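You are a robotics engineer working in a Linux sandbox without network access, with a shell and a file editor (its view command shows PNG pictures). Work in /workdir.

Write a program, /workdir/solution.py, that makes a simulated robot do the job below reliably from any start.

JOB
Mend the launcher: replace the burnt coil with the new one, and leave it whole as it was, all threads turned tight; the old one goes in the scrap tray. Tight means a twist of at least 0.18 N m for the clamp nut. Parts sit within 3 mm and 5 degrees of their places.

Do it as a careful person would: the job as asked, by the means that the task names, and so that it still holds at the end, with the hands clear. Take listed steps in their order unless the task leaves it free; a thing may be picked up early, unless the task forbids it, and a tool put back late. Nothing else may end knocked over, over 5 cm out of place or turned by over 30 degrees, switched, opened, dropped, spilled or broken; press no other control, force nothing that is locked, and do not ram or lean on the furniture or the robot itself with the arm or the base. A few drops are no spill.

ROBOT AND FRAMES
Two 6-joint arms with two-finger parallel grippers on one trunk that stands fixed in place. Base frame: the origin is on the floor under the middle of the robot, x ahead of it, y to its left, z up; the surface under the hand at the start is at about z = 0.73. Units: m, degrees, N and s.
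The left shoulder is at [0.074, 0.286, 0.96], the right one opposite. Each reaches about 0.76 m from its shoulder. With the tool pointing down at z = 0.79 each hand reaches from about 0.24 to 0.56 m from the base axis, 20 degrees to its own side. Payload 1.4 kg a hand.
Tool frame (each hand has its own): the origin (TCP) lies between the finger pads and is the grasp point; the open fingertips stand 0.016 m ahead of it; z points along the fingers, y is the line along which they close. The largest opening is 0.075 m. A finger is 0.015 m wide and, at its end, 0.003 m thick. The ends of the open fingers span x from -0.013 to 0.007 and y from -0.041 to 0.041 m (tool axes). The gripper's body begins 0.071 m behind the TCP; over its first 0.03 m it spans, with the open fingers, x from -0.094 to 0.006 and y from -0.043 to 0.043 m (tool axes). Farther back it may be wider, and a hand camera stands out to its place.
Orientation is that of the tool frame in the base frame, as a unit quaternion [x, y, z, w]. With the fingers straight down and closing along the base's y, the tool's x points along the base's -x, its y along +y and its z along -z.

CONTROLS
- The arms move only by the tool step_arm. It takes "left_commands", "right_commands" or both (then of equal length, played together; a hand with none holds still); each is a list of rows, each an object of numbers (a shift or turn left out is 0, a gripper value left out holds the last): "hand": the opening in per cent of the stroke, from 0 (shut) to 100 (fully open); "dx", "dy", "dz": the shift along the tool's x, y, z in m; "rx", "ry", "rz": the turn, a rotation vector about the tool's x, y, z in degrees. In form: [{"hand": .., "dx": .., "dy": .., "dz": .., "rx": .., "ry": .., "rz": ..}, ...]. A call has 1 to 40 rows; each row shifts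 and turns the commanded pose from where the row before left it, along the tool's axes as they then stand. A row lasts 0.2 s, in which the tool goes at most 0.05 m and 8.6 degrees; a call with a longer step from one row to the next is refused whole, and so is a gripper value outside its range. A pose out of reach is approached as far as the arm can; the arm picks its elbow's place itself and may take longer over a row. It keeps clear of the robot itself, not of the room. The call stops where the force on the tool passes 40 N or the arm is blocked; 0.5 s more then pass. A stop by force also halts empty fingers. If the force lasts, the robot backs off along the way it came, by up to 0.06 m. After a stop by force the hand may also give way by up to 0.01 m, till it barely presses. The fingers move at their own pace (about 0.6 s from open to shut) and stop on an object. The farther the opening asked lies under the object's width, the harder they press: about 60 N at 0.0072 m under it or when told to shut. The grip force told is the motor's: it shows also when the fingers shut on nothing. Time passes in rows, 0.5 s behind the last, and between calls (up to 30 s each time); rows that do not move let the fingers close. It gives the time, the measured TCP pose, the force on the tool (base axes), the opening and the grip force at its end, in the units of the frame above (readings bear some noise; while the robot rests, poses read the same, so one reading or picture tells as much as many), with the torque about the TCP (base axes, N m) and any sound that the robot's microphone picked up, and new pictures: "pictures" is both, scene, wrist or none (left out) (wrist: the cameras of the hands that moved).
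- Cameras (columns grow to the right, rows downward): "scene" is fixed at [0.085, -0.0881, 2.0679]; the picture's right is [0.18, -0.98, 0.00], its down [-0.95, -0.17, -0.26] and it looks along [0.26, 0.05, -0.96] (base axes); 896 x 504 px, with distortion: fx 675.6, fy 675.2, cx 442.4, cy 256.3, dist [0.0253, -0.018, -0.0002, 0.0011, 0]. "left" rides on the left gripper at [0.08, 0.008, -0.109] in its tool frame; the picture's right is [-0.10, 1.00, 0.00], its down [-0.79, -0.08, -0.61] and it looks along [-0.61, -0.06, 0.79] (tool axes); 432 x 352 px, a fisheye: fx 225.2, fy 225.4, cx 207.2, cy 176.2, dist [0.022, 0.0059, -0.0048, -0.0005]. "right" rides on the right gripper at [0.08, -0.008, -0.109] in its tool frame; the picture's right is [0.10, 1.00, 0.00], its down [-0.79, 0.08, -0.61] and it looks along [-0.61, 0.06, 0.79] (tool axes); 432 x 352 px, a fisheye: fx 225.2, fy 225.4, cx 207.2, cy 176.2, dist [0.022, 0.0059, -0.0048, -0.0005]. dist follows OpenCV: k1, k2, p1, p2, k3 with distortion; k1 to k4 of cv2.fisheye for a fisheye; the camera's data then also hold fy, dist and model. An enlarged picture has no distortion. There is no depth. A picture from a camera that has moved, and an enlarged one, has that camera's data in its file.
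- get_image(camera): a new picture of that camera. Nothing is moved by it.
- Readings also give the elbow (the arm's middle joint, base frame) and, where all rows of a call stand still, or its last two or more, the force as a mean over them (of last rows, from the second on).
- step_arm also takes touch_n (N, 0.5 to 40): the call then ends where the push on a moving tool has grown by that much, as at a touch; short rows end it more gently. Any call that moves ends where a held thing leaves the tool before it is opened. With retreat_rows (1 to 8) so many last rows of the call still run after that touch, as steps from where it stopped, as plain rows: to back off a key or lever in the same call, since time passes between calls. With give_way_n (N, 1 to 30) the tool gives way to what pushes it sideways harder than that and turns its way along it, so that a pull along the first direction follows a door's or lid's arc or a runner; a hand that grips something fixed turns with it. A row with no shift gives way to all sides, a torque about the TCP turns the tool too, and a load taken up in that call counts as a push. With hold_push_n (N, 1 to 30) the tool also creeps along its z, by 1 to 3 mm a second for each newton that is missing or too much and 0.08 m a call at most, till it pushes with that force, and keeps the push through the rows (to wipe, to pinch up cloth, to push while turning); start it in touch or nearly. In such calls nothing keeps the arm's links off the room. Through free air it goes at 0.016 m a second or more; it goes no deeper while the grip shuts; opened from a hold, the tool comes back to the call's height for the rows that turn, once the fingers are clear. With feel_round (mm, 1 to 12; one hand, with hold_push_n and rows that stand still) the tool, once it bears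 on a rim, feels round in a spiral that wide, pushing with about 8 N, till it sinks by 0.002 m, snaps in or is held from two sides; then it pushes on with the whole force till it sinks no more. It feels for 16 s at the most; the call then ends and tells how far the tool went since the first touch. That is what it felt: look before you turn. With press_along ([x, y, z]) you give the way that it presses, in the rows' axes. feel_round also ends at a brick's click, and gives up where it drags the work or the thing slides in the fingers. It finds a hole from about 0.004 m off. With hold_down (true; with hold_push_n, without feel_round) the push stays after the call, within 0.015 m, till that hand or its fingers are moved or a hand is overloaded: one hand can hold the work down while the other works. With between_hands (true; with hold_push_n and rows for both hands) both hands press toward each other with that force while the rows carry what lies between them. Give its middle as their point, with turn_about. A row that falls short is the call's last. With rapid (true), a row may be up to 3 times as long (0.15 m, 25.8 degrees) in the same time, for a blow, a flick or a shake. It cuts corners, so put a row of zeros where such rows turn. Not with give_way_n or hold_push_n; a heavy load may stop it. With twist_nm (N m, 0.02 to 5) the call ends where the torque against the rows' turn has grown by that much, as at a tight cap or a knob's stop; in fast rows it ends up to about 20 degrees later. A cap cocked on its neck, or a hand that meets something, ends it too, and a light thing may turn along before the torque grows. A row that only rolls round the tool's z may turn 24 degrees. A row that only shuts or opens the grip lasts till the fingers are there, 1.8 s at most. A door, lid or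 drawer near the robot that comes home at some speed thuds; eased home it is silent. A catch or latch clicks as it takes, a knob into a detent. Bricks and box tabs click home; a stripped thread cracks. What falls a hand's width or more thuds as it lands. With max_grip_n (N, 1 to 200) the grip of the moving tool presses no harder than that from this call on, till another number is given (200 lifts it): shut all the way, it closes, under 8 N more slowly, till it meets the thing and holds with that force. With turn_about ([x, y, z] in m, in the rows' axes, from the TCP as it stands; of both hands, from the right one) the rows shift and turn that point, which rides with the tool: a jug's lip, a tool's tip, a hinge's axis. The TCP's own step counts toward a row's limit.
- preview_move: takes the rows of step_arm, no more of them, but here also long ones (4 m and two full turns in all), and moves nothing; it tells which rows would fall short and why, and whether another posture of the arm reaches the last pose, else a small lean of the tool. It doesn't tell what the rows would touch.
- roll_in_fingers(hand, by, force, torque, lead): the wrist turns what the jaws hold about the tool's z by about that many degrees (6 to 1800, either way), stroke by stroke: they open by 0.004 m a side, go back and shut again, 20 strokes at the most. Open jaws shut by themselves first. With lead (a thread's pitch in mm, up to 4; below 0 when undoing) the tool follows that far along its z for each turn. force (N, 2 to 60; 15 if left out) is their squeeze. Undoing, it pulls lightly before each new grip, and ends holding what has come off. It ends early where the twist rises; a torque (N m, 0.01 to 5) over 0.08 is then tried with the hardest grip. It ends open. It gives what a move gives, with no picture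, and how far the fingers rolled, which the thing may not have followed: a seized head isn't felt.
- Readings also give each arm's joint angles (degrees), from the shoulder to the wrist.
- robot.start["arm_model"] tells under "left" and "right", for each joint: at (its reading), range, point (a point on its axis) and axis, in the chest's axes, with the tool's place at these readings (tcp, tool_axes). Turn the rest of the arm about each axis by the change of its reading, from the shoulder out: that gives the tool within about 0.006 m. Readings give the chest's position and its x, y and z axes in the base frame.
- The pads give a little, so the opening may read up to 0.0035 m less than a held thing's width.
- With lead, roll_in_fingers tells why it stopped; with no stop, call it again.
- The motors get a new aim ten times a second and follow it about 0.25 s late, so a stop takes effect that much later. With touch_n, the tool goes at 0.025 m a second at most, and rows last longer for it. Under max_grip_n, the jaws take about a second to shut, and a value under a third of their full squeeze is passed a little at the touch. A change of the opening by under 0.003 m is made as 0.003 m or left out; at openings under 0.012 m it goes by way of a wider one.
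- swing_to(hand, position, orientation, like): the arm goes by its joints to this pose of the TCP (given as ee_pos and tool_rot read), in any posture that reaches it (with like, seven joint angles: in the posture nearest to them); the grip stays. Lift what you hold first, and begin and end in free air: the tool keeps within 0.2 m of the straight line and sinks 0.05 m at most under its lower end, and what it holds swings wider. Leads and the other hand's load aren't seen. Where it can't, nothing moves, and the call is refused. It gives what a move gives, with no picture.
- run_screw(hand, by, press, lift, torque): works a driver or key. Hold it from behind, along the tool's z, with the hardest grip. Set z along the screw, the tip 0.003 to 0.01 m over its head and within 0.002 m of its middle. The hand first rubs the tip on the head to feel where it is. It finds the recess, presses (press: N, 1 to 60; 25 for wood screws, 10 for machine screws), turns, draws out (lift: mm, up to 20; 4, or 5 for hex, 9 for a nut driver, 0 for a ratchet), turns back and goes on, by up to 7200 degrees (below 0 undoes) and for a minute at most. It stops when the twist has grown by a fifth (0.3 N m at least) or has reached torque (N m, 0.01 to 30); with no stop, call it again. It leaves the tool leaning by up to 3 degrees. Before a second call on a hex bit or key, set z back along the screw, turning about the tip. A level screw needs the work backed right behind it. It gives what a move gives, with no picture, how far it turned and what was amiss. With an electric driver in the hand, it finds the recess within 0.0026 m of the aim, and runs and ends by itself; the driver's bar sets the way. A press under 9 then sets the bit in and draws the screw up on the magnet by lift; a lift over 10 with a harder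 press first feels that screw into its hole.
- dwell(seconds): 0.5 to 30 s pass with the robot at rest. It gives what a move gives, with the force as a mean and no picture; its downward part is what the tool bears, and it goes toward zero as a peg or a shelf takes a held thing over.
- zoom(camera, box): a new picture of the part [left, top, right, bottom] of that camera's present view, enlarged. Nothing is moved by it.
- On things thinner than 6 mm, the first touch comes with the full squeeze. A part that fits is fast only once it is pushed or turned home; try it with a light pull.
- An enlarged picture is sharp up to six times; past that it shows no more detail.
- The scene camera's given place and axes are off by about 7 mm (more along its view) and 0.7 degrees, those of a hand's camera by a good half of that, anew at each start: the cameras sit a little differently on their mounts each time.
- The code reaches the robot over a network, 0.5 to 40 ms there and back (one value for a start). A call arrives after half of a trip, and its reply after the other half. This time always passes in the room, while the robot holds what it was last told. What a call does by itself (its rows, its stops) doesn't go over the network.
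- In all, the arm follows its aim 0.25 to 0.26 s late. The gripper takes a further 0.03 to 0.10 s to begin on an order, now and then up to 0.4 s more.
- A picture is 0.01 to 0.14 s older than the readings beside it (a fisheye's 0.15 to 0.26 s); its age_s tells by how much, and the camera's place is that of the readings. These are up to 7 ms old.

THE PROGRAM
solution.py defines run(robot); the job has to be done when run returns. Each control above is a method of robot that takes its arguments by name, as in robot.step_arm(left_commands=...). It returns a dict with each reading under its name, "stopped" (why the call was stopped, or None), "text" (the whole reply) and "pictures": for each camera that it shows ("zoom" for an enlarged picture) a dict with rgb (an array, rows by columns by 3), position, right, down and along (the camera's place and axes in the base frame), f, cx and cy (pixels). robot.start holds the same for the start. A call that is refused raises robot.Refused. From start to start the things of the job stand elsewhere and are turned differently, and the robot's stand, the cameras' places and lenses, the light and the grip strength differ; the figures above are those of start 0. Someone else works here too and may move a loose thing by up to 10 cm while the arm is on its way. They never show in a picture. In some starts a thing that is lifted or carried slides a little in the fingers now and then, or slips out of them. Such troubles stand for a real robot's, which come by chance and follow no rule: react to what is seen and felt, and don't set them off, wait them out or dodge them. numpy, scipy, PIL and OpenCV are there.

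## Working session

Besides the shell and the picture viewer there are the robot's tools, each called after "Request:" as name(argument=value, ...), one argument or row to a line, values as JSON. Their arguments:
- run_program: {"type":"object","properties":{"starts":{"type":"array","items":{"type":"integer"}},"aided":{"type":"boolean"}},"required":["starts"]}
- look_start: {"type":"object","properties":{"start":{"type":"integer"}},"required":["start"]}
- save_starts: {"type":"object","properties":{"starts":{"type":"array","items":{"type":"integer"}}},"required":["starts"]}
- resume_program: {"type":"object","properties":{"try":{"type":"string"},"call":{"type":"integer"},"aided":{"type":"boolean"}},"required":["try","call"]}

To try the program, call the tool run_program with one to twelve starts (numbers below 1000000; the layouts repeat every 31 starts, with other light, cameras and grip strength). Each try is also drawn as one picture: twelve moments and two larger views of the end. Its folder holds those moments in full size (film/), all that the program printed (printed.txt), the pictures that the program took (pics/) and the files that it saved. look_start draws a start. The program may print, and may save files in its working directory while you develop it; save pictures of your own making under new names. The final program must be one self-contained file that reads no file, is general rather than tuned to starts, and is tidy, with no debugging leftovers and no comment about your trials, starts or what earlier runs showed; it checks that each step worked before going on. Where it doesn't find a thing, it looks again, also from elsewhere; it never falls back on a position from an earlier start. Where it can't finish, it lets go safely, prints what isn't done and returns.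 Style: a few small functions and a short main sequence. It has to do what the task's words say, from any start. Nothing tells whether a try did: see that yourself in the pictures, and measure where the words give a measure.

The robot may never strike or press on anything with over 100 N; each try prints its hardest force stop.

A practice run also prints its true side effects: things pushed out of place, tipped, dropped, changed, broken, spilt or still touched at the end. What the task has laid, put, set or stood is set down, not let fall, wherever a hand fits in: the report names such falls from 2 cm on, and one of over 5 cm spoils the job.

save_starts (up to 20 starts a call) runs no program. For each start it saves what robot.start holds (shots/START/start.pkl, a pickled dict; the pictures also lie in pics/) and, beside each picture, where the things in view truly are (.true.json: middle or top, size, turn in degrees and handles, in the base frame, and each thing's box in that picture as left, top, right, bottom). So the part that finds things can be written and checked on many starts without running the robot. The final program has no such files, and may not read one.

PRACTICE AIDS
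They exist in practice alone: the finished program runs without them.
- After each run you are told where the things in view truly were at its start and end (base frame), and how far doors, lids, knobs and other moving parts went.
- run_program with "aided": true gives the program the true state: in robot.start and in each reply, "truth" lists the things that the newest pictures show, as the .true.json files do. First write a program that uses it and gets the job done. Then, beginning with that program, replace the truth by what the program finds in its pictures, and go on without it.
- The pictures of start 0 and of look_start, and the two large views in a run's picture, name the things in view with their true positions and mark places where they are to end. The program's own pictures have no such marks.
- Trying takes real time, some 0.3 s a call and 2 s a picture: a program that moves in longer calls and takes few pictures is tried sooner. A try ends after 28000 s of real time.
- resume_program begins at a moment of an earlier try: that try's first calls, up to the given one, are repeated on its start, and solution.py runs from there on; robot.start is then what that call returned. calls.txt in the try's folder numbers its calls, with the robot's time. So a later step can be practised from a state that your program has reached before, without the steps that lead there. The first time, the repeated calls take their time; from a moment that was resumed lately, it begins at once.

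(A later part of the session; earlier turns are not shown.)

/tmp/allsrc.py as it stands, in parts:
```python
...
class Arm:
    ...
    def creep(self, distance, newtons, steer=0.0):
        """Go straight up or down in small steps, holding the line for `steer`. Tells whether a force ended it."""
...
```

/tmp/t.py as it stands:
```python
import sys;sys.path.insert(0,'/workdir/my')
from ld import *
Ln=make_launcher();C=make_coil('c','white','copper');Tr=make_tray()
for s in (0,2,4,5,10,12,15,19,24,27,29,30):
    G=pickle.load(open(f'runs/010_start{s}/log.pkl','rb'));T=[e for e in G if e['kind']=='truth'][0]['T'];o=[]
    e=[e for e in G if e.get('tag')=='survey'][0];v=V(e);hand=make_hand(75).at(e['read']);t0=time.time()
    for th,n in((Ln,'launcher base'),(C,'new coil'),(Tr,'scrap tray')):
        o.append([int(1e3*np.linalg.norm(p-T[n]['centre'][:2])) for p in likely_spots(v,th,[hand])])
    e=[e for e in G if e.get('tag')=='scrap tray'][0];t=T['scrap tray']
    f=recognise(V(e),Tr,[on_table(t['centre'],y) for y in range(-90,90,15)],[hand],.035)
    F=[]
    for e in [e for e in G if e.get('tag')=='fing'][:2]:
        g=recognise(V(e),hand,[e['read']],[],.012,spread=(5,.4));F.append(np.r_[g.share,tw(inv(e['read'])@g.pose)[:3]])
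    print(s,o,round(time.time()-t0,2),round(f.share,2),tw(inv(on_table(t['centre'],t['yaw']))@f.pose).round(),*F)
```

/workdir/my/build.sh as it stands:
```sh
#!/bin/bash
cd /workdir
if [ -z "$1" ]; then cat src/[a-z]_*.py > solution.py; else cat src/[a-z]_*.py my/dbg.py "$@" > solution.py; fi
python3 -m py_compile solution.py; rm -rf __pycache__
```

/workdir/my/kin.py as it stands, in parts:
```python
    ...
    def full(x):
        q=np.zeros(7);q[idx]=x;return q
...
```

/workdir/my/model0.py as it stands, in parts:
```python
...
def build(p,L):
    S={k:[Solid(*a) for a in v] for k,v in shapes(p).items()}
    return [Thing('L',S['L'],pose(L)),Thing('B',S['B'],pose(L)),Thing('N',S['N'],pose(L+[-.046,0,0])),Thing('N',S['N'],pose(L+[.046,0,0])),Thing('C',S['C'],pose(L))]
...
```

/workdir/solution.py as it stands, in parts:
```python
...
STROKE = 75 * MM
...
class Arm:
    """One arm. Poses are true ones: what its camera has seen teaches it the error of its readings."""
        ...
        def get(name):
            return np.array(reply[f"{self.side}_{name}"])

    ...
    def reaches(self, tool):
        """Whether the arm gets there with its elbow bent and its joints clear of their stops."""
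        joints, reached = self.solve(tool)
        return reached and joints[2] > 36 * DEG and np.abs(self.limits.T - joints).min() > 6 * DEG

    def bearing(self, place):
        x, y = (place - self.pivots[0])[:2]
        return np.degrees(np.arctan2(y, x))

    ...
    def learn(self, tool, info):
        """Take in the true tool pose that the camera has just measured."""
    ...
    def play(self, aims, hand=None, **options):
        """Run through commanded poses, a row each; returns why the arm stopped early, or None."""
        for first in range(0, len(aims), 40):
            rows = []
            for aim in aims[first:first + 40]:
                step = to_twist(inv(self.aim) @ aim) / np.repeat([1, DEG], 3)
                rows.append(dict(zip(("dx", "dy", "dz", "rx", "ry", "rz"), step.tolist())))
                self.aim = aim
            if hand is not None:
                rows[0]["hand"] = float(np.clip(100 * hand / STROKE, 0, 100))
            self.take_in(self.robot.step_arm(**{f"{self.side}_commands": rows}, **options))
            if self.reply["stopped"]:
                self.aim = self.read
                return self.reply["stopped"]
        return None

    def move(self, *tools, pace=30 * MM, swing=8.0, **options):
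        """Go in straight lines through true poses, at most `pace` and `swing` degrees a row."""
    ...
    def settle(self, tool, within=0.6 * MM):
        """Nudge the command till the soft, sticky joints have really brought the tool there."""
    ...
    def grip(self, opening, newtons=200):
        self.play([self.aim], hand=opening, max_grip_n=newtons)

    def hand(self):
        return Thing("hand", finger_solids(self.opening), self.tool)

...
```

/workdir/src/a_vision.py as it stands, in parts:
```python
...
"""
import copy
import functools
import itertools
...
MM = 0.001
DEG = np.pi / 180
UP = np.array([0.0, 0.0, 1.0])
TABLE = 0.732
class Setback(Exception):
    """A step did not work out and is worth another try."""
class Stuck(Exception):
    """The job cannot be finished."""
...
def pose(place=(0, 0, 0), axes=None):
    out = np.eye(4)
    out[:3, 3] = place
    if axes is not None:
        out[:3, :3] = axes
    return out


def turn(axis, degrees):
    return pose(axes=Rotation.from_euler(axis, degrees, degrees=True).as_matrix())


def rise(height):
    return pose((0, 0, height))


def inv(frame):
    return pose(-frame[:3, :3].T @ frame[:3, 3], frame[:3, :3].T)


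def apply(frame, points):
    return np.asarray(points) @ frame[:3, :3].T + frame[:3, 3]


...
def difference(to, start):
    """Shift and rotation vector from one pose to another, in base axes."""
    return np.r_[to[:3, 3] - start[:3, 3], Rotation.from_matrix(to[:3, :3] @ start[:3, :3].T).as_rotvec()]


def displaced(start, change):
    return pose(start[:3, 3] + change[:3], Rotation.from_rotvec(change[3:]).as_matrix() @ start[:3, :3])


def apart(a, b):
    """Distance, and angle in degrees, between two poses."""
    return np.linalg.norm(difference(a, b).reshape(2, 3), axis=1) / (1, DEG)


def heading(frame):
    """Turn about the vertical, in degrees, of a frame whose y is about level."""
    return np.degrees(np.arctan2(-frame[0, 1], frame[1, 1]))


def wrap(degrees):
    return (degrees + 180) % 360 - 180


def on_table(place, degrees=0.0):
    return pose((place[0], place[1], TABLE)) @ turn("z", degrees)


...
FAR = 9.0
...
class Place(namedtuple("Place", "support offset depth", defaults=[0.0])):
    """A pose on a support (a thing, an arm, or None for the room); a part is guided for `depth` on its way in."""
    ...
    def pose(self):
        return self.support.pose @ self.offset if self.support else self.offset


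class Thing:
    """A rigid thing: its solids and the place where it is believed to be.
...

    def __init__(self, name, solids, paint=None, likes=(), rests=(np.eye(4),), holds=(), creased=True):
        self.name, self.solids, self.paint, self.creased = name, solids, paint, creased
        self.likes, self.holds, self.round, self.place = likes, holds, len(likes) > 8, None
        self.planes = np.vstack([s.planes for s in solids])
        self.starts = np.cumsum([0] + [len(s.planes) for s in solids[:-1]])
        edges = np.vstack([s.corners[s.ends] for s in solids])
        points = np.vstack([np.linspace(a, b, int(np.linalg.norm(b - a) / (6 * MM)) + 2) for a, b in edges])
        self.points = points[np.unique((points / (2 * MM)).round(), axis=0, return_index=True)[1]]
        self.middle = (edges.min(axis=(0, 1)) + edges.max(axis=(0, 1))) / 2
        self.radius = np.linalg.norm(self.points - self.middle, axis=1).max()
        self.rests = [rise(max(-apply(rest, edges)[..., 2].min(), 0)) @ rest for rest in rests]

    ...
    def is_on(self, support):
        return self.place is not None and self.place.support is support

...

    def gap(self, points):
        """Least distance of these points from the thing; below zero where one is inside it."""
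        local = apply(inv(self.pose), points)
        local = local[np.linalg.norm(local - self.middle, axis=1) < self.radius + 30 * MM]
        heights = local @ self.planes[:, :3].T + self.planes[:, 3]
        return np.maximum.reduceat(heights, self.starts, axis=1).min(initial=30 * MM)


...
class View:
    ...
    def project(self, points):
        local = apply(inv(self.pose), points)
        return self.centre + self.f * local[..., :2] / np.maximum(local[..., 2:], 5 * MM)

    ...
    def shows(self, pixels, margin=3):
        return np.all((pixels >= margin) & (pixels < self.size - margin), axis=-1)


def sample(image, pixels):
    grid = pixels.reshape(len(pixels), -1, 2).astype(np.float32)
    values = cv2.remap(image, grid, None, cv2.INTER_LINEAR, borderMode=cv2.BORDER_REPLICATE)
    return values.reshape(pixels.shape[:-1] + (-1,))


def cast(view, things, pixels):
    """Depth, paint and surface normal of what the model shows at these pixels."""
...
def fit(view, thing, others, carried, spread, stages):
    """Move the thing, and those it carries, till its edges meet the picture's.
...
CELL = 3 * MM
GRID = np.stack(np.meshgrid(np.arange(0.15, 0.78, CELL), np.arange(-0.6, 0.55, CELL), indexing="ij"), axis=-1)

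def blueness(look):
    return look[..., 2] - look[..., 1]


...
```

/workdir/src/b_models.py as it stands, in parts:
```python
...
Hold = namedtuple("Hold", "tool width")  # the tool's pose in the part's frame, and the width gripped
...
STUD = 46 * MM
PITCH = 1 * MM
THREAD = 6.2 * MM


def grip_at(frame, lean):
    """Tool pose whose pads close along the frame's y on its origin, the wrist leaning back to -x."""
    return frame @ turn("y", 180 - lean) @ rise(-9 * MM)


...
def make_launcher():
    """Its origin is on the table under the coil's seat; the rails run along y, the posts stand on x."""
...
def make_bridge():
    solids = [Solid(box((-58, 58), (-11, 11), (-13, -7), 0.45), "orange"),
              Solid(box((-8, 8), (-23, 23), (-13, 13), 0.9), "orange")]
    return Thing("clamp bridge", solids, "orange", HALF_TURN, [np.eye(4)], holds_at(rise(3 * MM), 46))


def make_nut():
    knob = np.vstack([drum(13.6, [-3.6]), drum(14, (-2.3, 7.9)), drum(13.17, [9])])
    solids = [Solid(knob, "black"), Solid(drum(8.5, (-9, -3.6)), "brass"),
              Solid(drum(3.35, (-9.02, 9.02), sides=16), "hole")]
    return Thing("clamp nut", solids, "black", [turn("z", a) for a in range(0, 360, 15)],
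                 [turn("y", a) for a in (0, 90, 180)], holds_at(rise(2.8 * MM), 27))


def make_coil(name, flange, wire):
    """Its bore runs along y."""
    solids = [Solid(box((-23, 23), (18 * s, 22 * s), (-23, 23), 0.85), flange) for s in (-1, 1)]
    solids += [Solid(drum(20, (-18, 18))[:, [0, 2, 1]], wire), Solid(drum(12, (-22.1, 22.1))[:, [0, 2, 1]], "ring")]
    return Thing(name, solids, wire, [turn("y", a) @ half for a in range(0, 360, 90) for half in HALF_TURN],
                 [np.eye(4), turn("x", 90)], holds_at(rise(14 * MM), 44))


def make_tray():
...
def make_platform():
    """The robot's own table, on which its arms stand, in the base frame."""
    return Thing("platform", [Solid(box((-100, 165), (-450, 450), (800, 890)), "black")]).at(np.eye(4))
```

View /workdir/my/a.jpg

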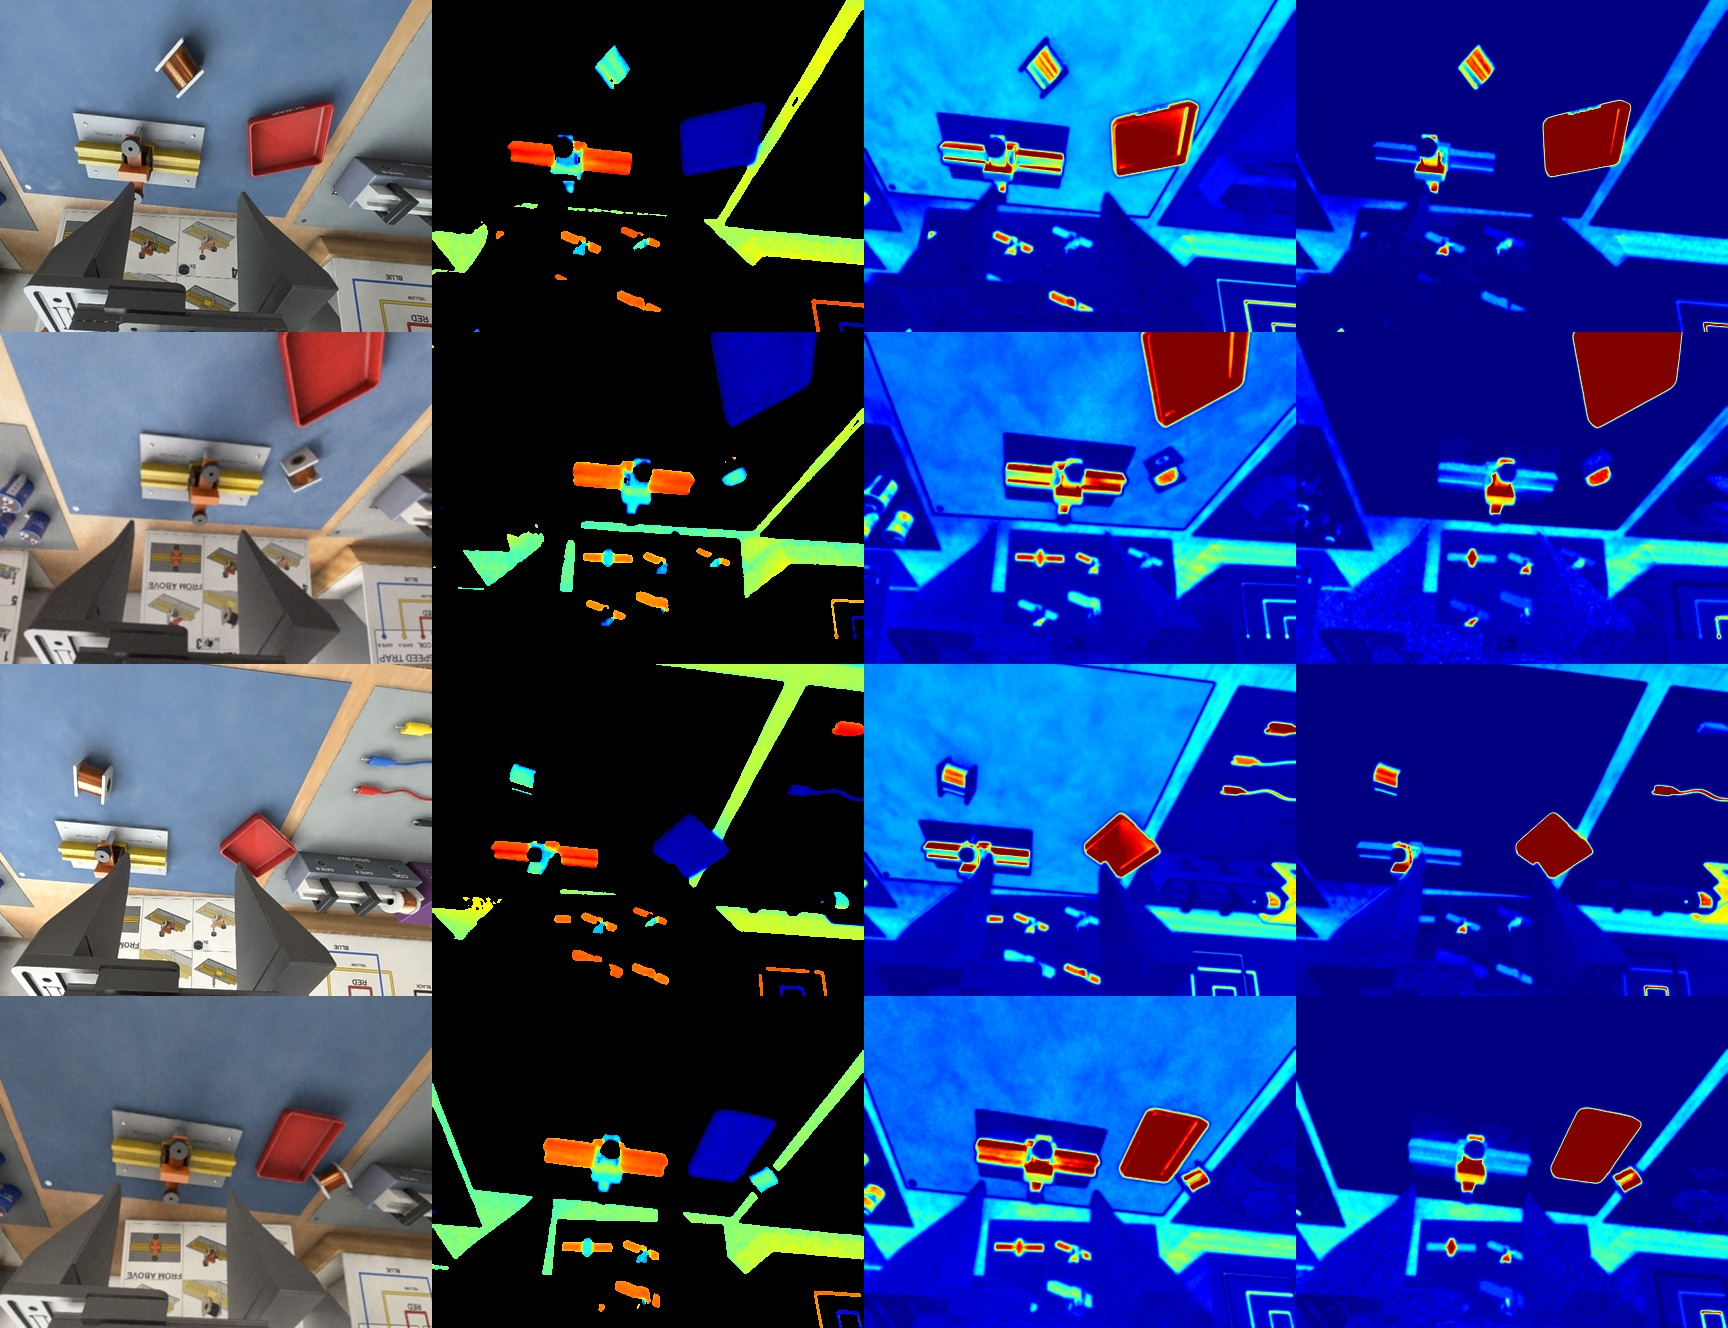

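```bash
cd /workdir && python3 - <<'E'
s=open('src/a_vision.py').read()
a=s.index('def blueness(look):')
s=s[:a].rstrip()+'''
COLOURS = {
    "mat": lambda light, red, blue: blue - red > 0.2,
    "yellow": lambda light, red, blue: (blue < -0.35) & (red < -0.42 * blue),
    "red": lambda light, red, blue: (red > 0.4) & (abs(blue) < 0.28 * red),
    "orange": lambda light, red, blue: (red > 0.38) & (abs(blue + 0.85 * red) < 0.4 * red),
    "dark": lambda light, red, blue: (light < -0.25) & (blue - red < 0.15) & (red < 0.35),
}


def coloured(look, colour):
    return COLOURS[colour](*np.moveaxis(look, -1, 0))


def from_above(view, height, screens):
    """The look of each cell of the table at that height, and which cells show past the screening things."""
    points = np.dstack([GRID, np.full(GRID.shape[:2], TABLE + height)])
    pixels = view.project(points)
    probes = np.stack(np.meshgrid(*(np.arange(0, n + 4, 4) for n in view.size)), axis=-1)
    screened = (cast(view, screens, probes.reshape(-1, 2))[0] < FAR).reshape(probes.shape[:2])
    screened = sample(cv2.dilate(screened.astype(np.float32), np.ones((3, 3))), pixels / 4)[..., 0] > 0.5
    seen = view.shows(pixels) & ~screened & (apply(inv(view.pose), points)[..., 2] > 20 * MM)
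    mat = coloured(view.look, "mat")
    return sample(view.look, pixels) - (np.median(view.look[mat | ~mat.any(), 0]), 0, 0), seen


def likely_spots(view, thing, screens):
    """Patches of the thing's colour and size on the table, those on or by the mat first."""
    look, seen = from_above(view, min(apply(thing.rests[0], thing.middle)[2], 25 * MM), screens)
    patches = np.dstack([coloured(look, thing.colour) & seen, coloured(look, "mat") & seen]).astype(np.float32)
    inner, outer = (cv2.GaussianBlur(patches, (0, 0), k * thing.radius / CELL) for k in (0.4, 1.2))
    merit = (inner[..., 0] - outer[..., 0]) * (0.15 + outer[..., 1])
    for _ in range(4):
        if merit.max() < 0.01:
            return
        spot = GRID.reshape(-1, 2)[merit.argmax()]
        for _ in range(4):
            near = np.linalg.norm(GRID - spot, axis=-1) < 1.2 * thing.radius
            spot, merit[near] = np.average(GRID[near], axis=0, weights=patches[near, 0] + 1e-6), 0
        yield spot
'''
s=s.replace("def __init__(self, name, solids, paint=None,","def __init__(self, name, solids, colour=None,").replace("self.name, self.solids, self.paint, self.creased = name, solids, paint, creased","self.name, self.solids, self.colour, self.creased = name, solids, colour, creased")
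open('src/a_vision.py','w').write(s)
s=open('src/b_models.py').read()
s=s.replace('solids, "black", [turn','solids, "dark", [turn').replace("def make_coil(name, flange, wire):","def make_coil(name, flange, wire, colour):").replace("Thing(name, solids, wire,","Thing(name, solids, colour,")
open('src/b_models.py','w').write(s)
E
sed -i "s/'white','copper')/'white','copper','orange')/" /tmp/t.py; python3 /tmp/t.py | cut -c1-80
cat > src/d_bench.py <<'E'


# ---------------------------------------------------------------- the work place: moving about and looking

SURE = 0.55  # share of a thing's edges that must be found before a fit is believed
PARKING = {"right": (0.26, -0.42), "left": (0.26, 0.42)}
LOOKOUTS = [("right", 0.37, -0.06), ("left", 0.37, 0.17), ("right", 0.40, -0.30), ("right", 0.46, -0.14),
            ("left", 0.47, 0.20), ("right", 0.28, -0.12), ("left", 0.28, 0.12)]


def aloft(x, y):
    return grip_at(on_table((x, y)) @ rise(0.25 - 0.4 * max(x - 0.4, 0)), 10)


class Bench:
    """The two arms and what they know of the things before them."""

    def __init__(self, robot):
        self.arms = {side: Arm(robot, side) for side in ("right", "left")}
        self.arm = self.arms["left"]
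        self.launcher, self.tray, self.bridge = make_launcher(), make_tray(), make_bridge()
        self.burnt = make_coil("burnt coil", "soot", "char", "dark")
        self.new = make_coil("new coil", "white", "copper", "orange")
        self.nuts = [make_nut(), make_nut()]
        self.things = [self.launcher, self.tray, self.bridge, self.burnt, self.new, *self.nuts, make_platform()]
        self.coil_seat = Place(self.launcher, rise(33 * MM), 10 * MM)
        self.bridge_seat = Place(self.launcher, rise(69.6 * MM), 15.5 * MM)
        self.studs = [Place(self.launcher, pose((x, 0, NUT_HOME + THREAD)), 3.2 * MM) for x in (-STUD, STUD)]
        self.bare_mat = np.zeros(GRID.shape[:2], bool)

    @property
    def load(self):
        return next((t for t in self.things if t.is_on(self.arm)), None)

    def known(self, *but):
        return [t for t in self.things if t.place and t not in but]

    # Moving about

    def use(self, arm):
        """Work with this arm from now on; the other one goes out of the way."""
        if arm is not self.arm:
            self.park()
            self.arm = arm

    def park(self):
        self.travel(aloft(*PARKING[self.arm.side]))

    def clearance(self, points, *but, table=TABLE):
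        return min([points[:, 2].min() - table] + [t.gap(points) for t in self.known(*but)])

    def travel(self, tool):
        """Go up, across and down to a pose, high enough to clear what is in the way."""
        arm, load, start = self.arm, self.load, self.arm.pose
        body = np.vstack([arm.hand().points] + ([apply(load.place.offset, load.points)] if load else []))
        swing = wrap(heading(tool) - arm.bearing(tool[:3, 3])) - wrap(heading(start) - arm.bearing(tool[:3, 3]))
        change = difference(tool, displaced(start, np.eye(6)[5] * swing * DEG))
        distance = np.linalg.norm(change[:2])
        shares = np.linspace(0, 1, int(max(distance / (25 * MM), abs(swing) / 7)) + 2)
        path = np.array([displaced(displaced(start, s * change), np.eye(6)[5] * s * swing * DEG) for s in shares])
        height = TABLE + 0.11 if distance > 60 * MM and not load else path[:, 2, 3].min()
        while height < TABLE + 0.22:
            path[:, 2, 3] = np.maximum(path[:, 2, 3], height)
            if all(self.clearance(apply(p, body), load) > min(4 * MM + distance / 3, 14 * MM) for p in path):
                break
            height += 8 * MM
        arm.move(*path, tool)

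    # Looking

    def calibrate(self):
        """Find where the camera really sits on the hand, from the outline of the open fingers."""
        arm = self.arm
        arm.play([], opening=STROKE)
        found = recognise(arm.view(arm.pose[:3, 3], 52 * MM), arm.hand(), [arm.pose], [], 12 * MM, spread=(5, 0.4))
        if found.share > SURE:
            arm.mount, arm.calibrated = inv(found.pose) @ arm.pose @ arm.mount, True

    def take_bearings(self, found):
        """Let the arm learn its true pose from the launcher as seen, unless it is the launcher that has moved."""
        arm, launcher = self.arm, self.launcher
        facing = launcher.pose[:3, 0] if launcher.place else (1, 0, 0)
        seen = found.pose @ turn("z", 0 if found.pose[:3, 0] @ facing > 0 else 180)
        level = on_table(seen[:3, 3], heading(seen))
        if not launcher.place:
            level[:2, 3] += (arm.pose - level @ inv(seen) @ arm.pose)[:2, 3]
        if not launcher.place or (arm.lessons and any(apart(level, launcher.pose) > (12 * MM, 3.5))):
            launcher.place = Place(None, level)
        to_tool = np.eye(6)
        to_tool[:3, 3:] = np.cross(np.eye(3), arm.pose[:3, 3] - seen[:3, 3]).T
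        to_tool = to_tool @ np.kron(np.eye(2), found.pose[:3, :3])
        arm.learn(launcher.pose @ inv(seen) @ arm.pose, 4 * to_tool @ np.linalg.inv(found.info) @ to_tool.T)

    def measure(self, thing, guesses=None, reach=15 * MM):
        """The thing's pose as the working hand sees it near one of the guesses, or None if it is not there."""
        arm, guesses = self.arm, guesses or [thing.pose]
        view = arm.view(apply(guesses[0], thing.middle), 0.9 * thing.radius + reach)
        if view is None:
            return None
        riders = [t for t in self.things if t.is_on(thing)]
        found = recognise(view, thing, guesses, self.known(thing, *riders) + [arm.hand()], reach, riders)
        if found.share < SURE:
            return None
        if thing is self.launcher:
            self.take_bearings(found)
            return thing.pose
        return thing.squared(found.pose)

    def notice(self, thing, guesses=None, reach=15 * MM):
        """Measure a thing and note where it is. One that is still at its place on another thing stays on it."""
        seen = self.measure(thing, guesses, reach)
        if seen is not None and not (thing.place and thing.place.support and thing.fits(seen, thing.pose, 4 * MM, 6)):
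            thing.place = Place(None, seen)
        return seen is not None

    def survey(self):
        """Take a wide picture, and note where it shows bare mat."""
        view = self.arm.overview()
        look, seen = from_above(view, 0, [self.arm.hand()] + self.known())
        self.bare_mat = np.where(seen, coloured(cv2.medianBlur(look.astype(np.float32), 3), "mat"), self.bare_mat)
        return view

    def spot(self, thing):
        """Look for a thing from where the hand is: first where it was, then all around."""
        if thing.place and self.notice(thing, reach=(20 if self.arm.lessons else 50) * MM):
            return True
        screens = [t for t in self.known(thing) if not t.is_on(thing)] + [self.arm.hand()]
        return any(self.notice(thing, thing.lying_at(place), 10 * MM + thing.radius / 4)
                   for place in likely_spots(self.survey(), thing, screens))

    def find(self, thing):
        """Look for a thing from here, then from one lookout after another."""
        if self.arm.lessons and self.spot(thing):
            return
        for side, x, y in LOOKOUTS:
            if not self.load or side == self.arm.side:
                if self.look_out(side, x, y) and (thing is self.launcher or self.spot(thing)):
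                    return
        raise Stuck(f"the {thing.name} is nowhere to be seen")

    def look_out(self, side, x, y):
        """Bring a hand over the table and let it take its bearings. Tells whether it has them."""
        self.use(self.arms[side])
        self.travel(aloft(x, y))
        if not self.arm.calibrated:
            self.calibrate()
        if self.arm.calibrated:
            self.spot(self.launcher)
        return bool(self.arm.lessons)

    def engage(self, arm):
        """Change to an arm, and see that it has its bearings."""
        self.use(arm)
        if not (arm.lessons or any(self.look_out(*lookout) for lookout in LOOKOUTS if lookout[0] == arm.side)):
            raise Stuck(f"the {arm.side} hand does not see the launcher")

    def room(self, part):
        """For each cell of the table, how far the bare mat reaches around it."""
        bare = self.bare_mat.astype(np.uint8)
        for thing in self.known(part):
            cells = (apply(thing.pose, thing.points)[:, :2] - GRID[0, 0]) / CELL
            cv2.fillConvexPoly(bare, cv2.convexHull(cells[:, ::-1].round().astype(np.int32)), 0)
        return cv2.distanceTransform(bare, cv2.DIST_L2, 5) * CELL

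    def free_spot(self, part, wish):
        """The spot with room for the part and the fingers that lies nearest to the wish."""
        lack = np.maximum(part.radius + 25 * MM - self.room(part), 0)
        return GRID.reshape(-1, 2)[(np.linalg.norm(GRID - wish[:2], axis=-1) + 20 * lack).argmin()]
E
cat > src/e_handling.py <<'E'


# ---------------------------------------------------------------- picking and placing

GAP = 13 * MM  # how much wider than a part the fingers open
GRIP = 40      # N


def stance(bench, arm, part, where, hold, margin=1.0):
    """A reachable tool pose, clear of everything, that holds the part like that when it is there; or None."""
    natural = arm.bearing(where[:3, 3]) / 2
    tools = [tool for tool in (where @ like @ hold.tool for like in part.likes) if tool[2, 2] < -0.6]
    fingers = np.vstack([arm.hand(hold.width + extra).points for extra in (0, GAP)])
    table = min(TABLE, apply(where, part.points)[:, 2].min())
    for tool in sorted(tools, key=lambda tool: abs(wrap(heading(tool) - natural)))[:9]:
        clear = all(bench.clearance(apply(rise(h * MM) @ tool, fingers), part, table=table) > (2.5 * margin - 1) * MM
                    for h in (0, 15, 35, 60))
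        if clear and arm.reaches(tool, margin) and arm.reaches(rise(50 * MM) @ tool, margin / 2):
            return tool
    return None


def stops(bench, part, rests):
    """Places on the bare mat where the part can wait: by the launcher, and between the two arms."""
    beside = bench.launcher.centre + (-0.13, -0.1, 0)
    between = np.mean([arm.pivots[0] for arm in bench.arms.values()], axis=0) + (0.28, 0, 0)
    return [Place(None, on_table(spot, degrees) @ rest)
            for spot in (bench.free_spot(part, wish) for wish in (beside, between))
            for rest in rests for degrees in (0, 40, -40, 90)]


def plan(bench, part, goals):
    """Arm, hold and place for the first leg of the shortest way to a goal, by way of the mat if need be."""
    ways = list(itertools.product(bench.arms.values(), part.holds))
    places = [part.place] + goals + stops(bench, part, part.rests)

    @functools.lru_cache(maxsize=None)
    def suits(way, place):
        return stance(bench, ways[way][0], part, places[place].pose, ways[way][1]) is not None

    def leg(start, ends):
        return next(((*ways[w], places[end]) for w in range(len(ways)) if suits(w, start)
                     for end in ends if suits(w, end)), None)

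    ends = range(1, len(goals) + 1)
    for _ in range(4):
        if leg(0, ends):
            return leg(0, ends)
        ends = [stop for stop in range(len(goals) + 1, len(places)) if leg(stop, ends)]
    raise Setback(f"there is no way to take the {part.name} where it belongs")


def approach(bench, part, hold):
    """Bring the open fingers round a part, looking again at each stage in case it has moved."""
    arm = bench.arm

    def tool(height):
        found = stance(bench, arm, part, part.pose, hold, margin=0)
        if found is None:
            raise Setback(f"the {part.name} can no longer be gripped as planned")
        return rise(height) @ found

    def look():
        expected = part.pose
        if part.is_on(bench.launcher):
            bench.find(bench.launcher)
        if not (bench.notice(part) or part.is_on(bench.launcher)) or not part.fits(part.pose, expected, 25 * MM, 25):
            raise Setback(f"the {part.name} is not where it was")

    bench.travel(tool(45 * MM))
    arm.play([], opening=hold.width + GAP)
    look()
    arm.move(tool(20 * MM))
    arm.settle(tool(20 * MM), 1.5 * MM)
    look()
    arm.move(tool(18 * MM), tool(1 * MM), pace=7 * MM)
    arm.settle(tool(0))


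def grasp(bench, part, hold, newtons=GRIP):
    bench.arm.grip(newtons)
    if abs(bench.arm.opening - hold.width + MM) > 3.5 * MM:
        raise Setback(f"the fingers did not close on the {part.name} as they should")
    part.place = Place(bench.arm, inv(bench.arm.pose) @ part.pose)


def check_load(bench):
    """See how the part lies in the fingers now: it may have slid or swung."""
    arm, part = bench.arm, bench.load
    pads = arm.pose @ rise(9 * MM)
    seen = bench.measure(part, [pads @ turn("y", a) @ inv(pads) @ part.pose for a in (0, -12, 12, -25, 25)], 12 * MM)
    if seen is None:
        raise Setback(f"the {part.name} is not seen in the fingers")
    part.place = Place(arm, inv(arm.pose) @ seen)


def check_place(bench, place):
    """Look at the place again: its support may have been moved, or something put on it."""
    part, expected = bench.load, place.pose
    if place.support:
        bench.find(place.support)
        same = all(apart(place.pose, expected) < (25 * MM, 15))
    else:
        bench.survey()
        same = bench.room(part).ravel()[np.linalg.norm(GRID - expected[:2, 3], axis=-1).argmin()] > part.radius
    if not same:
        raise Setback(f"the place for the {part.name} has changed")


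def bring(bench, place, newtons=4):
    """Lower the held part onto a place till it bears there, steering by the camera where it is a close fit."""
    arm, part = bench.arm, bench.load

    def tool(height):
        found = stance(bench, arm, part, place.pose, Hold(inv(part.place.offset), arm.opening), margin=0)
        if found is None:
            raise Setback(f"the {part.name} cannot be put down as it lies in the fingers")
        return rise(place.depth + height) @ found

    bench.travel(tool(30 * MM))
    for height in (10 * MM, 3 * MM) if place.depth else (8 * MM,):
        check_place(bench, place)
        check_load(bench)
        if apart(arm.pose, tool(height))[0] > 30 * MM:
            bench.travel(tool(30 * MM))
        arm.move(tool(height + MM), pace=8 * MM)
        arm.settle(tool(height), 0.5 * MM if place.depth else 1.5 * MM)
    borne = arm.creep(-(height + place.depth + 8 * MM), newtons, steer=height)
    if place.depth:
        check_place(bench, place)
        check_load(bench)
    if not (borne and part.fits(part.pose, place.pose, *((2 * MM, 4) if place.depth else (12 * MM, 8)))):
        raise Setback(f"the {part.name} did not go down into its place")


def release(bench, place):
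    """Let go of the part, which now rests on the place, and lift the fingers clear of it."""
    arm = bench.arm
    bench.load.place = place
    arm.play([], opening=arm.opening + GAP)
    arm.move(rise(25 * MM) @ arm.pose, pace=12 * MM)


def can_put(bench, place):
    hold = Hold(inv(bench.load.place.offset), bench.arm.opening)
    return stance(bench, bench.arm, bench.load, place.pose, hold, margin=0) is not None


def carry(bench, part, goals):
    """Take a part to one of the goals, changing grip or hands on the mat if need be. Ends still holding it."""
    for _ in range(5):
        if bench.load:
            place = next((p for p in goals + stops(bench, part, part.rests) if can_put(bench, p)), None)
            if place is None:
                raise Setback(f"there is nowhere to put the {part.name}")
        else:
            bench.find(bench.launcher if part.is_on(bench.launcher) else part)
            arm, hold, place = plan(bench, part, goals)
            bench.engage(arm)
            approach(bench, part, hold)
            grasp(bench, part, hold)
            arm.move(rise(20 * MM) @ arm.pose, pace=5 * MM)
        bring(bench, place)
        if any(place is goal for goal in goals):
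            return place
        release(bench, place)
    raise Setback(f"the {part.name} has not got to its place")


# ---------------------------------------------------------------- turning the nuts

def raised(bench, nut, stud):
    """Look how far the nut stands over its seat, and note it on its stud."""
    bench.find(bench.launcher)
    seen = bench.measure(nut, reach=10 * MM)
    if seen is None or not nut.fits(seen, rise(seen[2, 3] - stud.pose[2, 3]) @ stud.pose, 3 * MM, 10):
        nut.place = Place(None, nut.pose)
        raise Setback("the clamp nut is not square on its stud")
    height = (inv(stud.pose) @ seen)[2, 3]
    nut.place = Place(bench.launcher, rise(height) @ stud.offset)
    return THREAD + height


class Spanner:
    """The working hand around a nut on its stud; it swings about the stud as far as the wrist goes."""

    def __init__(self, bench, nut, hold):
        self.bench, self.arm, self.nut, self.hold = bench, bench.arm, nut, hold
        middle = self.arm.bearing(nut.centre)
        self.first, self.last = (middle + 5 * way * sum(1 for _ in itertools.takewhile(
            self.is_free, middle + way * np.arange(5, 101, 5))) for way in (-1, 1))

    @property
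    def angle(self):
        return heading(self.arm.pose @ inv(self.hold.tool))

    def tool(self, angle, height=0.0):
        return pose(self.nut.centre + UP * height) @ turn("z", angle) @ self.hold.tool

    def is_free(self, angle):
        points = apply(self.tool(angle, 10 * MM), self.arm.hand(self.hold.width + GAP).points)
        return abs(angle) < 105 and self.arm.reaches(self.tool(angle)) and self.bench.clearance(points, self.nut) > 5 * MM

    def swing(self, to, height=0.0, lead=0.0, **options):
        """Swing the hand to that angle, rising by `lead` for each degree."""
        start = self.angle
        angles = np.linspace(start, to, int(abs(to - start) / 20) + 2)[1:]
        return self.arm.move(*(self.tool(a, height + lead * (a - start)) for a in angles), swing=25, rapid=True, **options)

    def go_back(self, to):
        self.swing(to, opening=self.hold.width + GAP)
        self.arm.settle(self.tool(to), 1.5 * MM)

    def stroke(self, to, newtons, **options):
        """Grip the nut and turn it to that angle, following the thread. Gives how far it rose."""
        start = self.angle
        self.swing(to, lead=PITCH / 360, opening=0, max_grip_n=newtons, **options)
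        if abs(self.arm.opening - self.hold.width) > 4 * MM:
            raise Setback("the fingers have lost the clamp nut")
        risen = (self.angle - start) * PITCH / 360
        self.nut.place = Place(self.bench.launcher, rise(risen) @ self.nut.place.offset)
        return risen


def reach_for_nut(bench, nut, rehearse=False):
    """Bring the open fingers round a nut on its stud, having first learnt the arm's errors over the swing."""
    bench.find(bench.launcher)
    arm, hold, _ = plan(bench, nut, [nut.place])
    bench.engage(arm)
    spanner = Spanner(bench, nut, hold)
    if rehearse:
        bench.travel(spanner.tool(spanner.first, 25 * MM))
        bench.find(bench.launcher)
        bench.travel(spanner.tool(spanner.last, 25 * MM))
        bench.find(bench.launcher)
    approach(bench, nut, hold)
    return spanner


def unscrew(bench, nut, stud):
    """Turn a nut up its stud till a light pull lifts it off. Ends holding it."""
    spanner = reach_for_nut(bench, nut, rehearse=True)
    arm = bench.arm
    for count in range(40):
        spanner.go_back(spanner.first)
        if count % 3 == 0:
            height = raised(bench, nut, stud)
        height += spanner.stroke(spanner.last, GRIP)
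        if height > THREAD - 0.7 * MM:
            before, offset = arm.aim, inv(arm.pose) @ nut.pose
            if not arm.creep(8 * MM, 4):
                nut.place = Place(arm, offset)
                return
            arm.play([before])
    raise Setback("the clamp nut does not come off")


def start_thread(bench, nut, stud):
    """Set the nut on its stud, turn it backwards till it sits true, then forwards into the thread."""
    carry(bench, nut, [stud])
    arm = bench.arm
    nut.place = Place(bench.launcher, pose(apply(inv(bench.launcher.pose), nut.centre)))
    spanner = Spanner(bench, nut, Hold(inv(pose(nut.centre) @ turn("z", heading(arm.pose))) @ arm.pose, arm.opening))
    spanner.swing(spanner.last, height=-1.5 * MM)
    spanner.stroke(spanner.first, 25, height=-1.5 * MM)
    return Spanner(bench, nut, nut.holds[0])


def run_down(bench, nut, stud):
    """Screw a nut on till it bears on the bridge. The light grip would slip before anything is strained."""
    spanner = reach_for_nut(bench, nut) if nut.is_on(bench.launcher) else start_thread(bench, nut, stud)
    for count in range(40):
        stiff = count > 0 and bench.arm.moment[2] > 0.17
        spanner.go_back(spanner.last)
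        if count % 3 == 0 or stiff:
            height = raised(bench, nut, stud)
        if stiff and height < 1 * MM:
            return bench.arm.move(rise(25 * MM) @ bench.arm.pose, pace=12 * MM)
        height += spanner.stroke(spanner.first, 25)
    raise Setback("the clamp nut does not run down its thread")


def tighten(bench, nut, stud):
    """Turn a seated nut on in small steps till it is well past the twist that counts as tight."""
    spanner = reach_for_nut(bench, nut)
    arm = bench.arm
    for _ in range(3):
        start = min(spanner.last, spanner.first + 130)
        spanner.go_back(start)
        raised(bench, nut, stud)
        arm.move(spanner.tool(start - 5))
        friction = arm.moment[2]
        arm.settle(spanner.tool(start - 5))
        arm.grip(50)
        for angle in np.arange(start - 8, spanner.first, -3):
            arm.move(spanner.tool(angle))
            if arm.moment[2] - friction > TIGHT:
                arm.play([], opening=spanner.hold.width + GAP)
                if raised(bench, nut, stud) < 1 * MM:
                    return arm.move(rise(25 * MM) @ arm.pose, pace=12 * MM)
                break
    raise Setback("the clamp nut does not get tight")
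E
cat > src/f_job.py <<'E'


# ---------------------------------------------------------------- the job

def look_round(bench):
    bench.find(bench.launcher)
    bench.burnt.place, bench.bridge.place = bench.coil_seat, bench.bridge_seat
    for nut, stud in zip(bench.nuts, bench.studs):
        nut.place = Place(bench.launcher, rise(-THREAD) @ stud.offset)
    bench.find(bench.tray)
    bench.find(bench.new)


def set_aside(bench, part):
    release(bench, carry(bench, part, stops(bench, part, part.rests[:1])))


def take_off(bench, nut, stud):
    if nut.is_on(bench.launcher):
        unscrew(bench, nut, stud)
    set_aside(bench, nut)


def scrap(bench, part):
    tray = bench.tray
    floor = [inv(tray.pose) @ pose(tray.pose[:3, 3]) @ turn("z", degrees) @ pose((x, 0, 4 * MM))
             for x in (0, -10 * MM) for degrees in (20, 45, -10, -45, 80)]
    release(bench, carry(bench, part, [Place(tray, spot @ part.rests[0]) for spot in floor]))


def install(bench, part, seat):
    release(bench, carry(bench, part, [seat]))
    if not (bench.notice(part) and part.is_on(bench.launcher)):
        raise Setback(f"the {part.name} does not sit in its place")


def back_off(bench):
    """After a setback: note a part that has left the fingers, open empty fingers, and rise clear."""
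    arm, load = bench.arm, bench.load
    arm.play([arm.aim] * 3)
    if load and arm.opening < 10 * MM:
        load.place = Place(None, load.pose)
    arm.move(rise(25 * MM) @ arm.pose, pace=8 * MM, opening=None if bench.load else min(arm.opening + GAP, STROKE))


def persist(bench, step, *things):
    """Do a step, taking it up again from where things stand after each setback."""
    for _ in range(6):
        try:
            return step(bench, *things)
        except Setback as setback:
            print(f"Trying again: {setback}.")
            with contextlib.suppress(Setback):
                back_off(bench)
    raise Stuck("it failed six times")


def leave(bench):
    """Set down whatever is still held, and take the hand clear."""
    part = bench.load
    if part:
        with contextlib.suppress(Setback, Stuck):
            release(bench, carry(bench, part, stops(bench, part, part.rests)))
    with contextlib.suppress(Setback):
        bench.park()


def run(robot):
    bench = Bench(robot)
    near, far = zip(bench.nuts, bench.studs)
    steps = [("find the launcher, the tray and the new coil", look_round),
             ("take off the near clamp nut", take_off, *near),
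             ("take off the far clamp nut", take_off, *far),
             ("take off the clamp bridge", set_aside, bench.bridge),
             ("put the burnt coil in the scrap tray", scrap, bench.burnt),
             ("seat the new coil", install, bench.new, bench.coil_seat),
             ("put the clamp bridge back", install, bench.bridge, bench.bridge_seat),
             ("screw on the far clamp nut", run_down, *far),
             ("screw on the near clamp nut", run_down, *near),
             ("tighten the near clamp nut", tighten, *near),
             ("tighten the far clamp nut", tighten, *far)]
    try:
        while steps:
            persist(bench, *steps[0][1:])
            del steps[0]
        print("The launcher is mended.")
    except (Stuck, robot.Refused) as reason:
        print(f"Stopped: {reason}. Not done: {'; '.join(step[0] for step in steps)}.")
    leave(bench)
E
python3 - <<'E'
s=open('/workdir/src/a_vision.py').read()
s=s.replace("import copy\n","import contextlib\nimport copy\n")
s=s.replace('''    def gap(self, points):''','''    def fits(self, where, wanted, distance, degrees):
        """Whether two poses of this thing are the same to within these bounds."""
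        if self.round:
            angle = np.degrees(np.arccos(np.clip(where[:3, 2] @ wanted[:3, 2], -1, 1)))
        else:
            angle = min(apart(where @ like, wanted)[1] for like in self.likes)
        return apart(where, wanted)[0] < distance and angle < degrees

    def squared(self, where):
        """The same pose, but a round thing that is tipped over is spun till its y is level."""
        tipped = self.round and abs(where[2, 2]) < 0.97
        return where @ turn("z", np.degrees(np.arctan2(where[2, 1], where[2, 0]))) if tipped else where

    def lying_at(self, spot):
        """Poses in which the thing may lie there on the table, no two of them alike."""
        poses = []
        for rest in self.rests:
            for degrees in range(0, 360, 15):
                if degrees and self.fits(turn("z", degrees) @ rest, rest, MM, 1):
                    break
                poses.append(on_table(spot, degrees) @ rest)
        return poses

    def gap(self, points):''')
open('/workdir/src/a_vision.py','w').write(s)
s=open('/workdir/src/b_models.py').read()
s=s.replace("THREAD = 6.2 * MM\n","THREAD = 6.2 * MM\nNUT_HOME = 71.6 * MM\nTIGHT = 0.38\n")
open('/workdir/src/b_models.py','w').write(s)
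E
cat > my/dbg.py <<'E'


# ---- development logging
import pickle, time, traceback, builtins
np.set_printoptions(precision=2,suppress=True,linewidth=220)
LOG=[];ST={}
_f=open('log.txt','w')
def say(*a):
    builtins.print(*a,file=_f);_f.flush()
def print(*a):
    builtins.print(*a);say('PRINT',f"[{ST['r'].n}]",*a)
def mmdeg(v): return np.round(v/np.repeat([MM,DEG],3),1)
def ps(P): return f"{np.round((P[:3,3]-[0,0,TABLE])*1e3,1)} h={heading(P):.0f} tilt={np.degrees(np.arccos(np.clip(P[2,2],-1,1))):.1f}"
class Spy:
    def __init__(s,r): s.r=r;s.n=0;s.start=r.start;s.Refused=r.Refused;s.truth=r.start.get('truth')
    def __getattr__(s,k):
        def call(**a):
            o=getattr(s.r,k)(**a);s.n+=1
            if k=='step_arm': s.reply=o
            if o.get('truth'): s.truth=o['truth']
            if k!='step_arm' and 'sound' in o.get('text','').lower(): say('SOUND',o['text'][-300:])
            return o
        return call
_play=Arm.play
def play(self,aims,opening=None,**o):
    want=aims[-1] if aims else self.aim
    try: return _play(self,aims,opening,**o)
    finally:
        r=self.robot.reply
        say(f"   [{self.robot.n}] {self.side[0]} t={r['t']:.0f} n={len(aims)} p={np.round((self.pose[:3,3]-[0,0,TABLE])*1e3,1)} h={heading(self.pose):.0f} lag={mmdeg(difference(self.read,want))} f={self.force} m={self.moment} w={self.opening*1e3:.1f} g={r[self.side+'_grasp_force']} {r['stopped'] or ''}",*[l for l in r['text'].split('\n') if not l.startswith(('t:','left','right','chest','stopped'))])
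Arm.play=play
_rec=recognise
def recognise(view,thing,guesses,others,reach,carried=(),**k):
    t0=time.process_time();f=_rec(view,thing,guesses,others,reach,carried,**k);r=ST['r'];a=ST['b'].arm
    tr=[(t['centre'],t['yaw'],t['tilt']) for t in r.truth or [] if t['name'].startswith(thing.name) and 'centre' in t]
    say(f"  see[{r.n}] {thing.name} {f.share:.2f} g={len(guesses)} d={mmdeg(difference(f.pose,guesses[0]))} at {ps(f.pose)} f={view.f:.0f} {time.process_time()-t0:.1f}s",tr or '')
    LOG.append(dict(kind='see',n=r.n,name=thing.name,jpg=cv2.imencode('.png',view.rgb.astype(np.uint8))[1],f=view.f,c=view.centre,pose=view.pose,guesses=guesses,reach=reach,k=k,
        others=[(t.name,t.pose) for t in others],carried=[(t.name,t.place.offset) for t in carried],w=float(a.opening),found=tuple(f),read=a.read,q=a.joints,travel=a.travel,side=a.side,mount=a.mount,truth=tr,held=thing.is_on(a)))
    return f
_ov=Arm.overview
def overview(self):
    v=_ov(self);LOG.append(dict(kind='wide',n=self.robot.n,name='wide',jpg=cv2.imencode('.png',v.rgb.astype(np.uint8))[1],f=v.f,c=v.centre,pose=v.pose,others=[(t.name,t.pose) for t in ST['b'].known()+[self.hand()]],carried=[],w=float(self.opening),bare=np.packbits(ST['b'].bare_mat)));say(f'  wide[{self.robot.n}] f={v.f:.0f}');return v
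Arm.overview=overview
def _trace(name):
    fn=globals()[name]
    def w(*a,**k):
        say(f"{name}[{ST['r'].n}]",*[x.name if isinstance(x,Thing) else ps(x.pose) if isinstance(x,Place) else x.__name__ if callable(x) else '' for x in a[1:]]);t0=time.process_time()
        o=fn(*a,**k)
        if name=='plan': say(' ->',o[0].side,'hold',[h is o[1] for h in a[1].holds].index(True),ps(o[2].pose),f'{time.process_time()-t0:.1f}s')
        if name=='raised': say(f' -> raised {o*1e3:.2f}')
        return o
    w.__name__=name;globals()[name]=w
for _n in 'persist plan approach grasp bring release raised unscrew start_thread back_off'.split(): _trace(_n)
_binit=Bench.__init__
def binit(self,robot): _binit(self,robot);ST['b']=self
Bench.__init__=binit
_run=run
def run(robot):
    ST['r']=Spy(robot);LOG.append(dict(kind='start',n=0,name='start',start=robot.start))
    try: _run(ST['r'])
    except BaseException: say(traceback.format_exc());raise
    finally: say('END cpu',time.process_time());pickle.dump(LOG,open('log.pkl','wb'))
E
echo > my/none.py; my/build.sh my/none.py; python3 -m pyflakes solution.py 2>&1 | head; df -h /workdir | tail -1
```

```text
0 [[15, 289, 15], [358, 32, 358, 474], [16, 16]] 0.5 0.85 [ -11.   -3.    0.   -
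2 [[33, 245], [22, 180, 432, 180], [31, 31]] 0.49 0.89 [-18.  15.   3.   2.   1.
4 [[36, 173], [23, 186, 306, 186], [22]] 0.37 0.84 [ 23.   3. -12.  -9.   2. 180
5 [[26, 227], [12, 175, 774, 145], [16, 16]] 0.47 0.83 [  -5.  -11.   -3.    1. 
10 [[29, 241, 29], [32, 246, 442, 246], [46, 46]] 0.48 0.84 [-26.   3.  13.   2.
12 [[31, 31], [15, 285, 280], [32, 345, 32]] 0.52 0.77 [ -29.    6.    7.   -1. 
15 [[15, 225, 15], [431, 576, 431, 38], [1, 1, 1]] 0.55 0.86 [-5.  3.  1.  2. -2
19 [[13, 279, 279, 13], [327, 26, 458, 368], [22, 22]] 0.53 0.9 [-18.   9.  -6. 
24 [[29, 216, 29], [281, 31, 282, 464], [38, 38, 38]] 0.59 0.83 [  20.   -5.    
27 [[12, 253, 12], [385, 31, 571, 369], [33, 33, 33, 33]] 0.47 0.83 [ 12. -14.  
29 [[25, 276, 25], [54, 216, 216, 198], [32, 32, 32]] 0.51 0.96 [-18.  25.  -0. 
30 [[10, 231, 10], [2, 155, 156, 414], [7, 7, 7]] 0.47 0.92 [-1. -4.  1. -1.  2.
python3.13: No module named pyflakes
/dev/vda        252G  2.0G   80G   3% /
```

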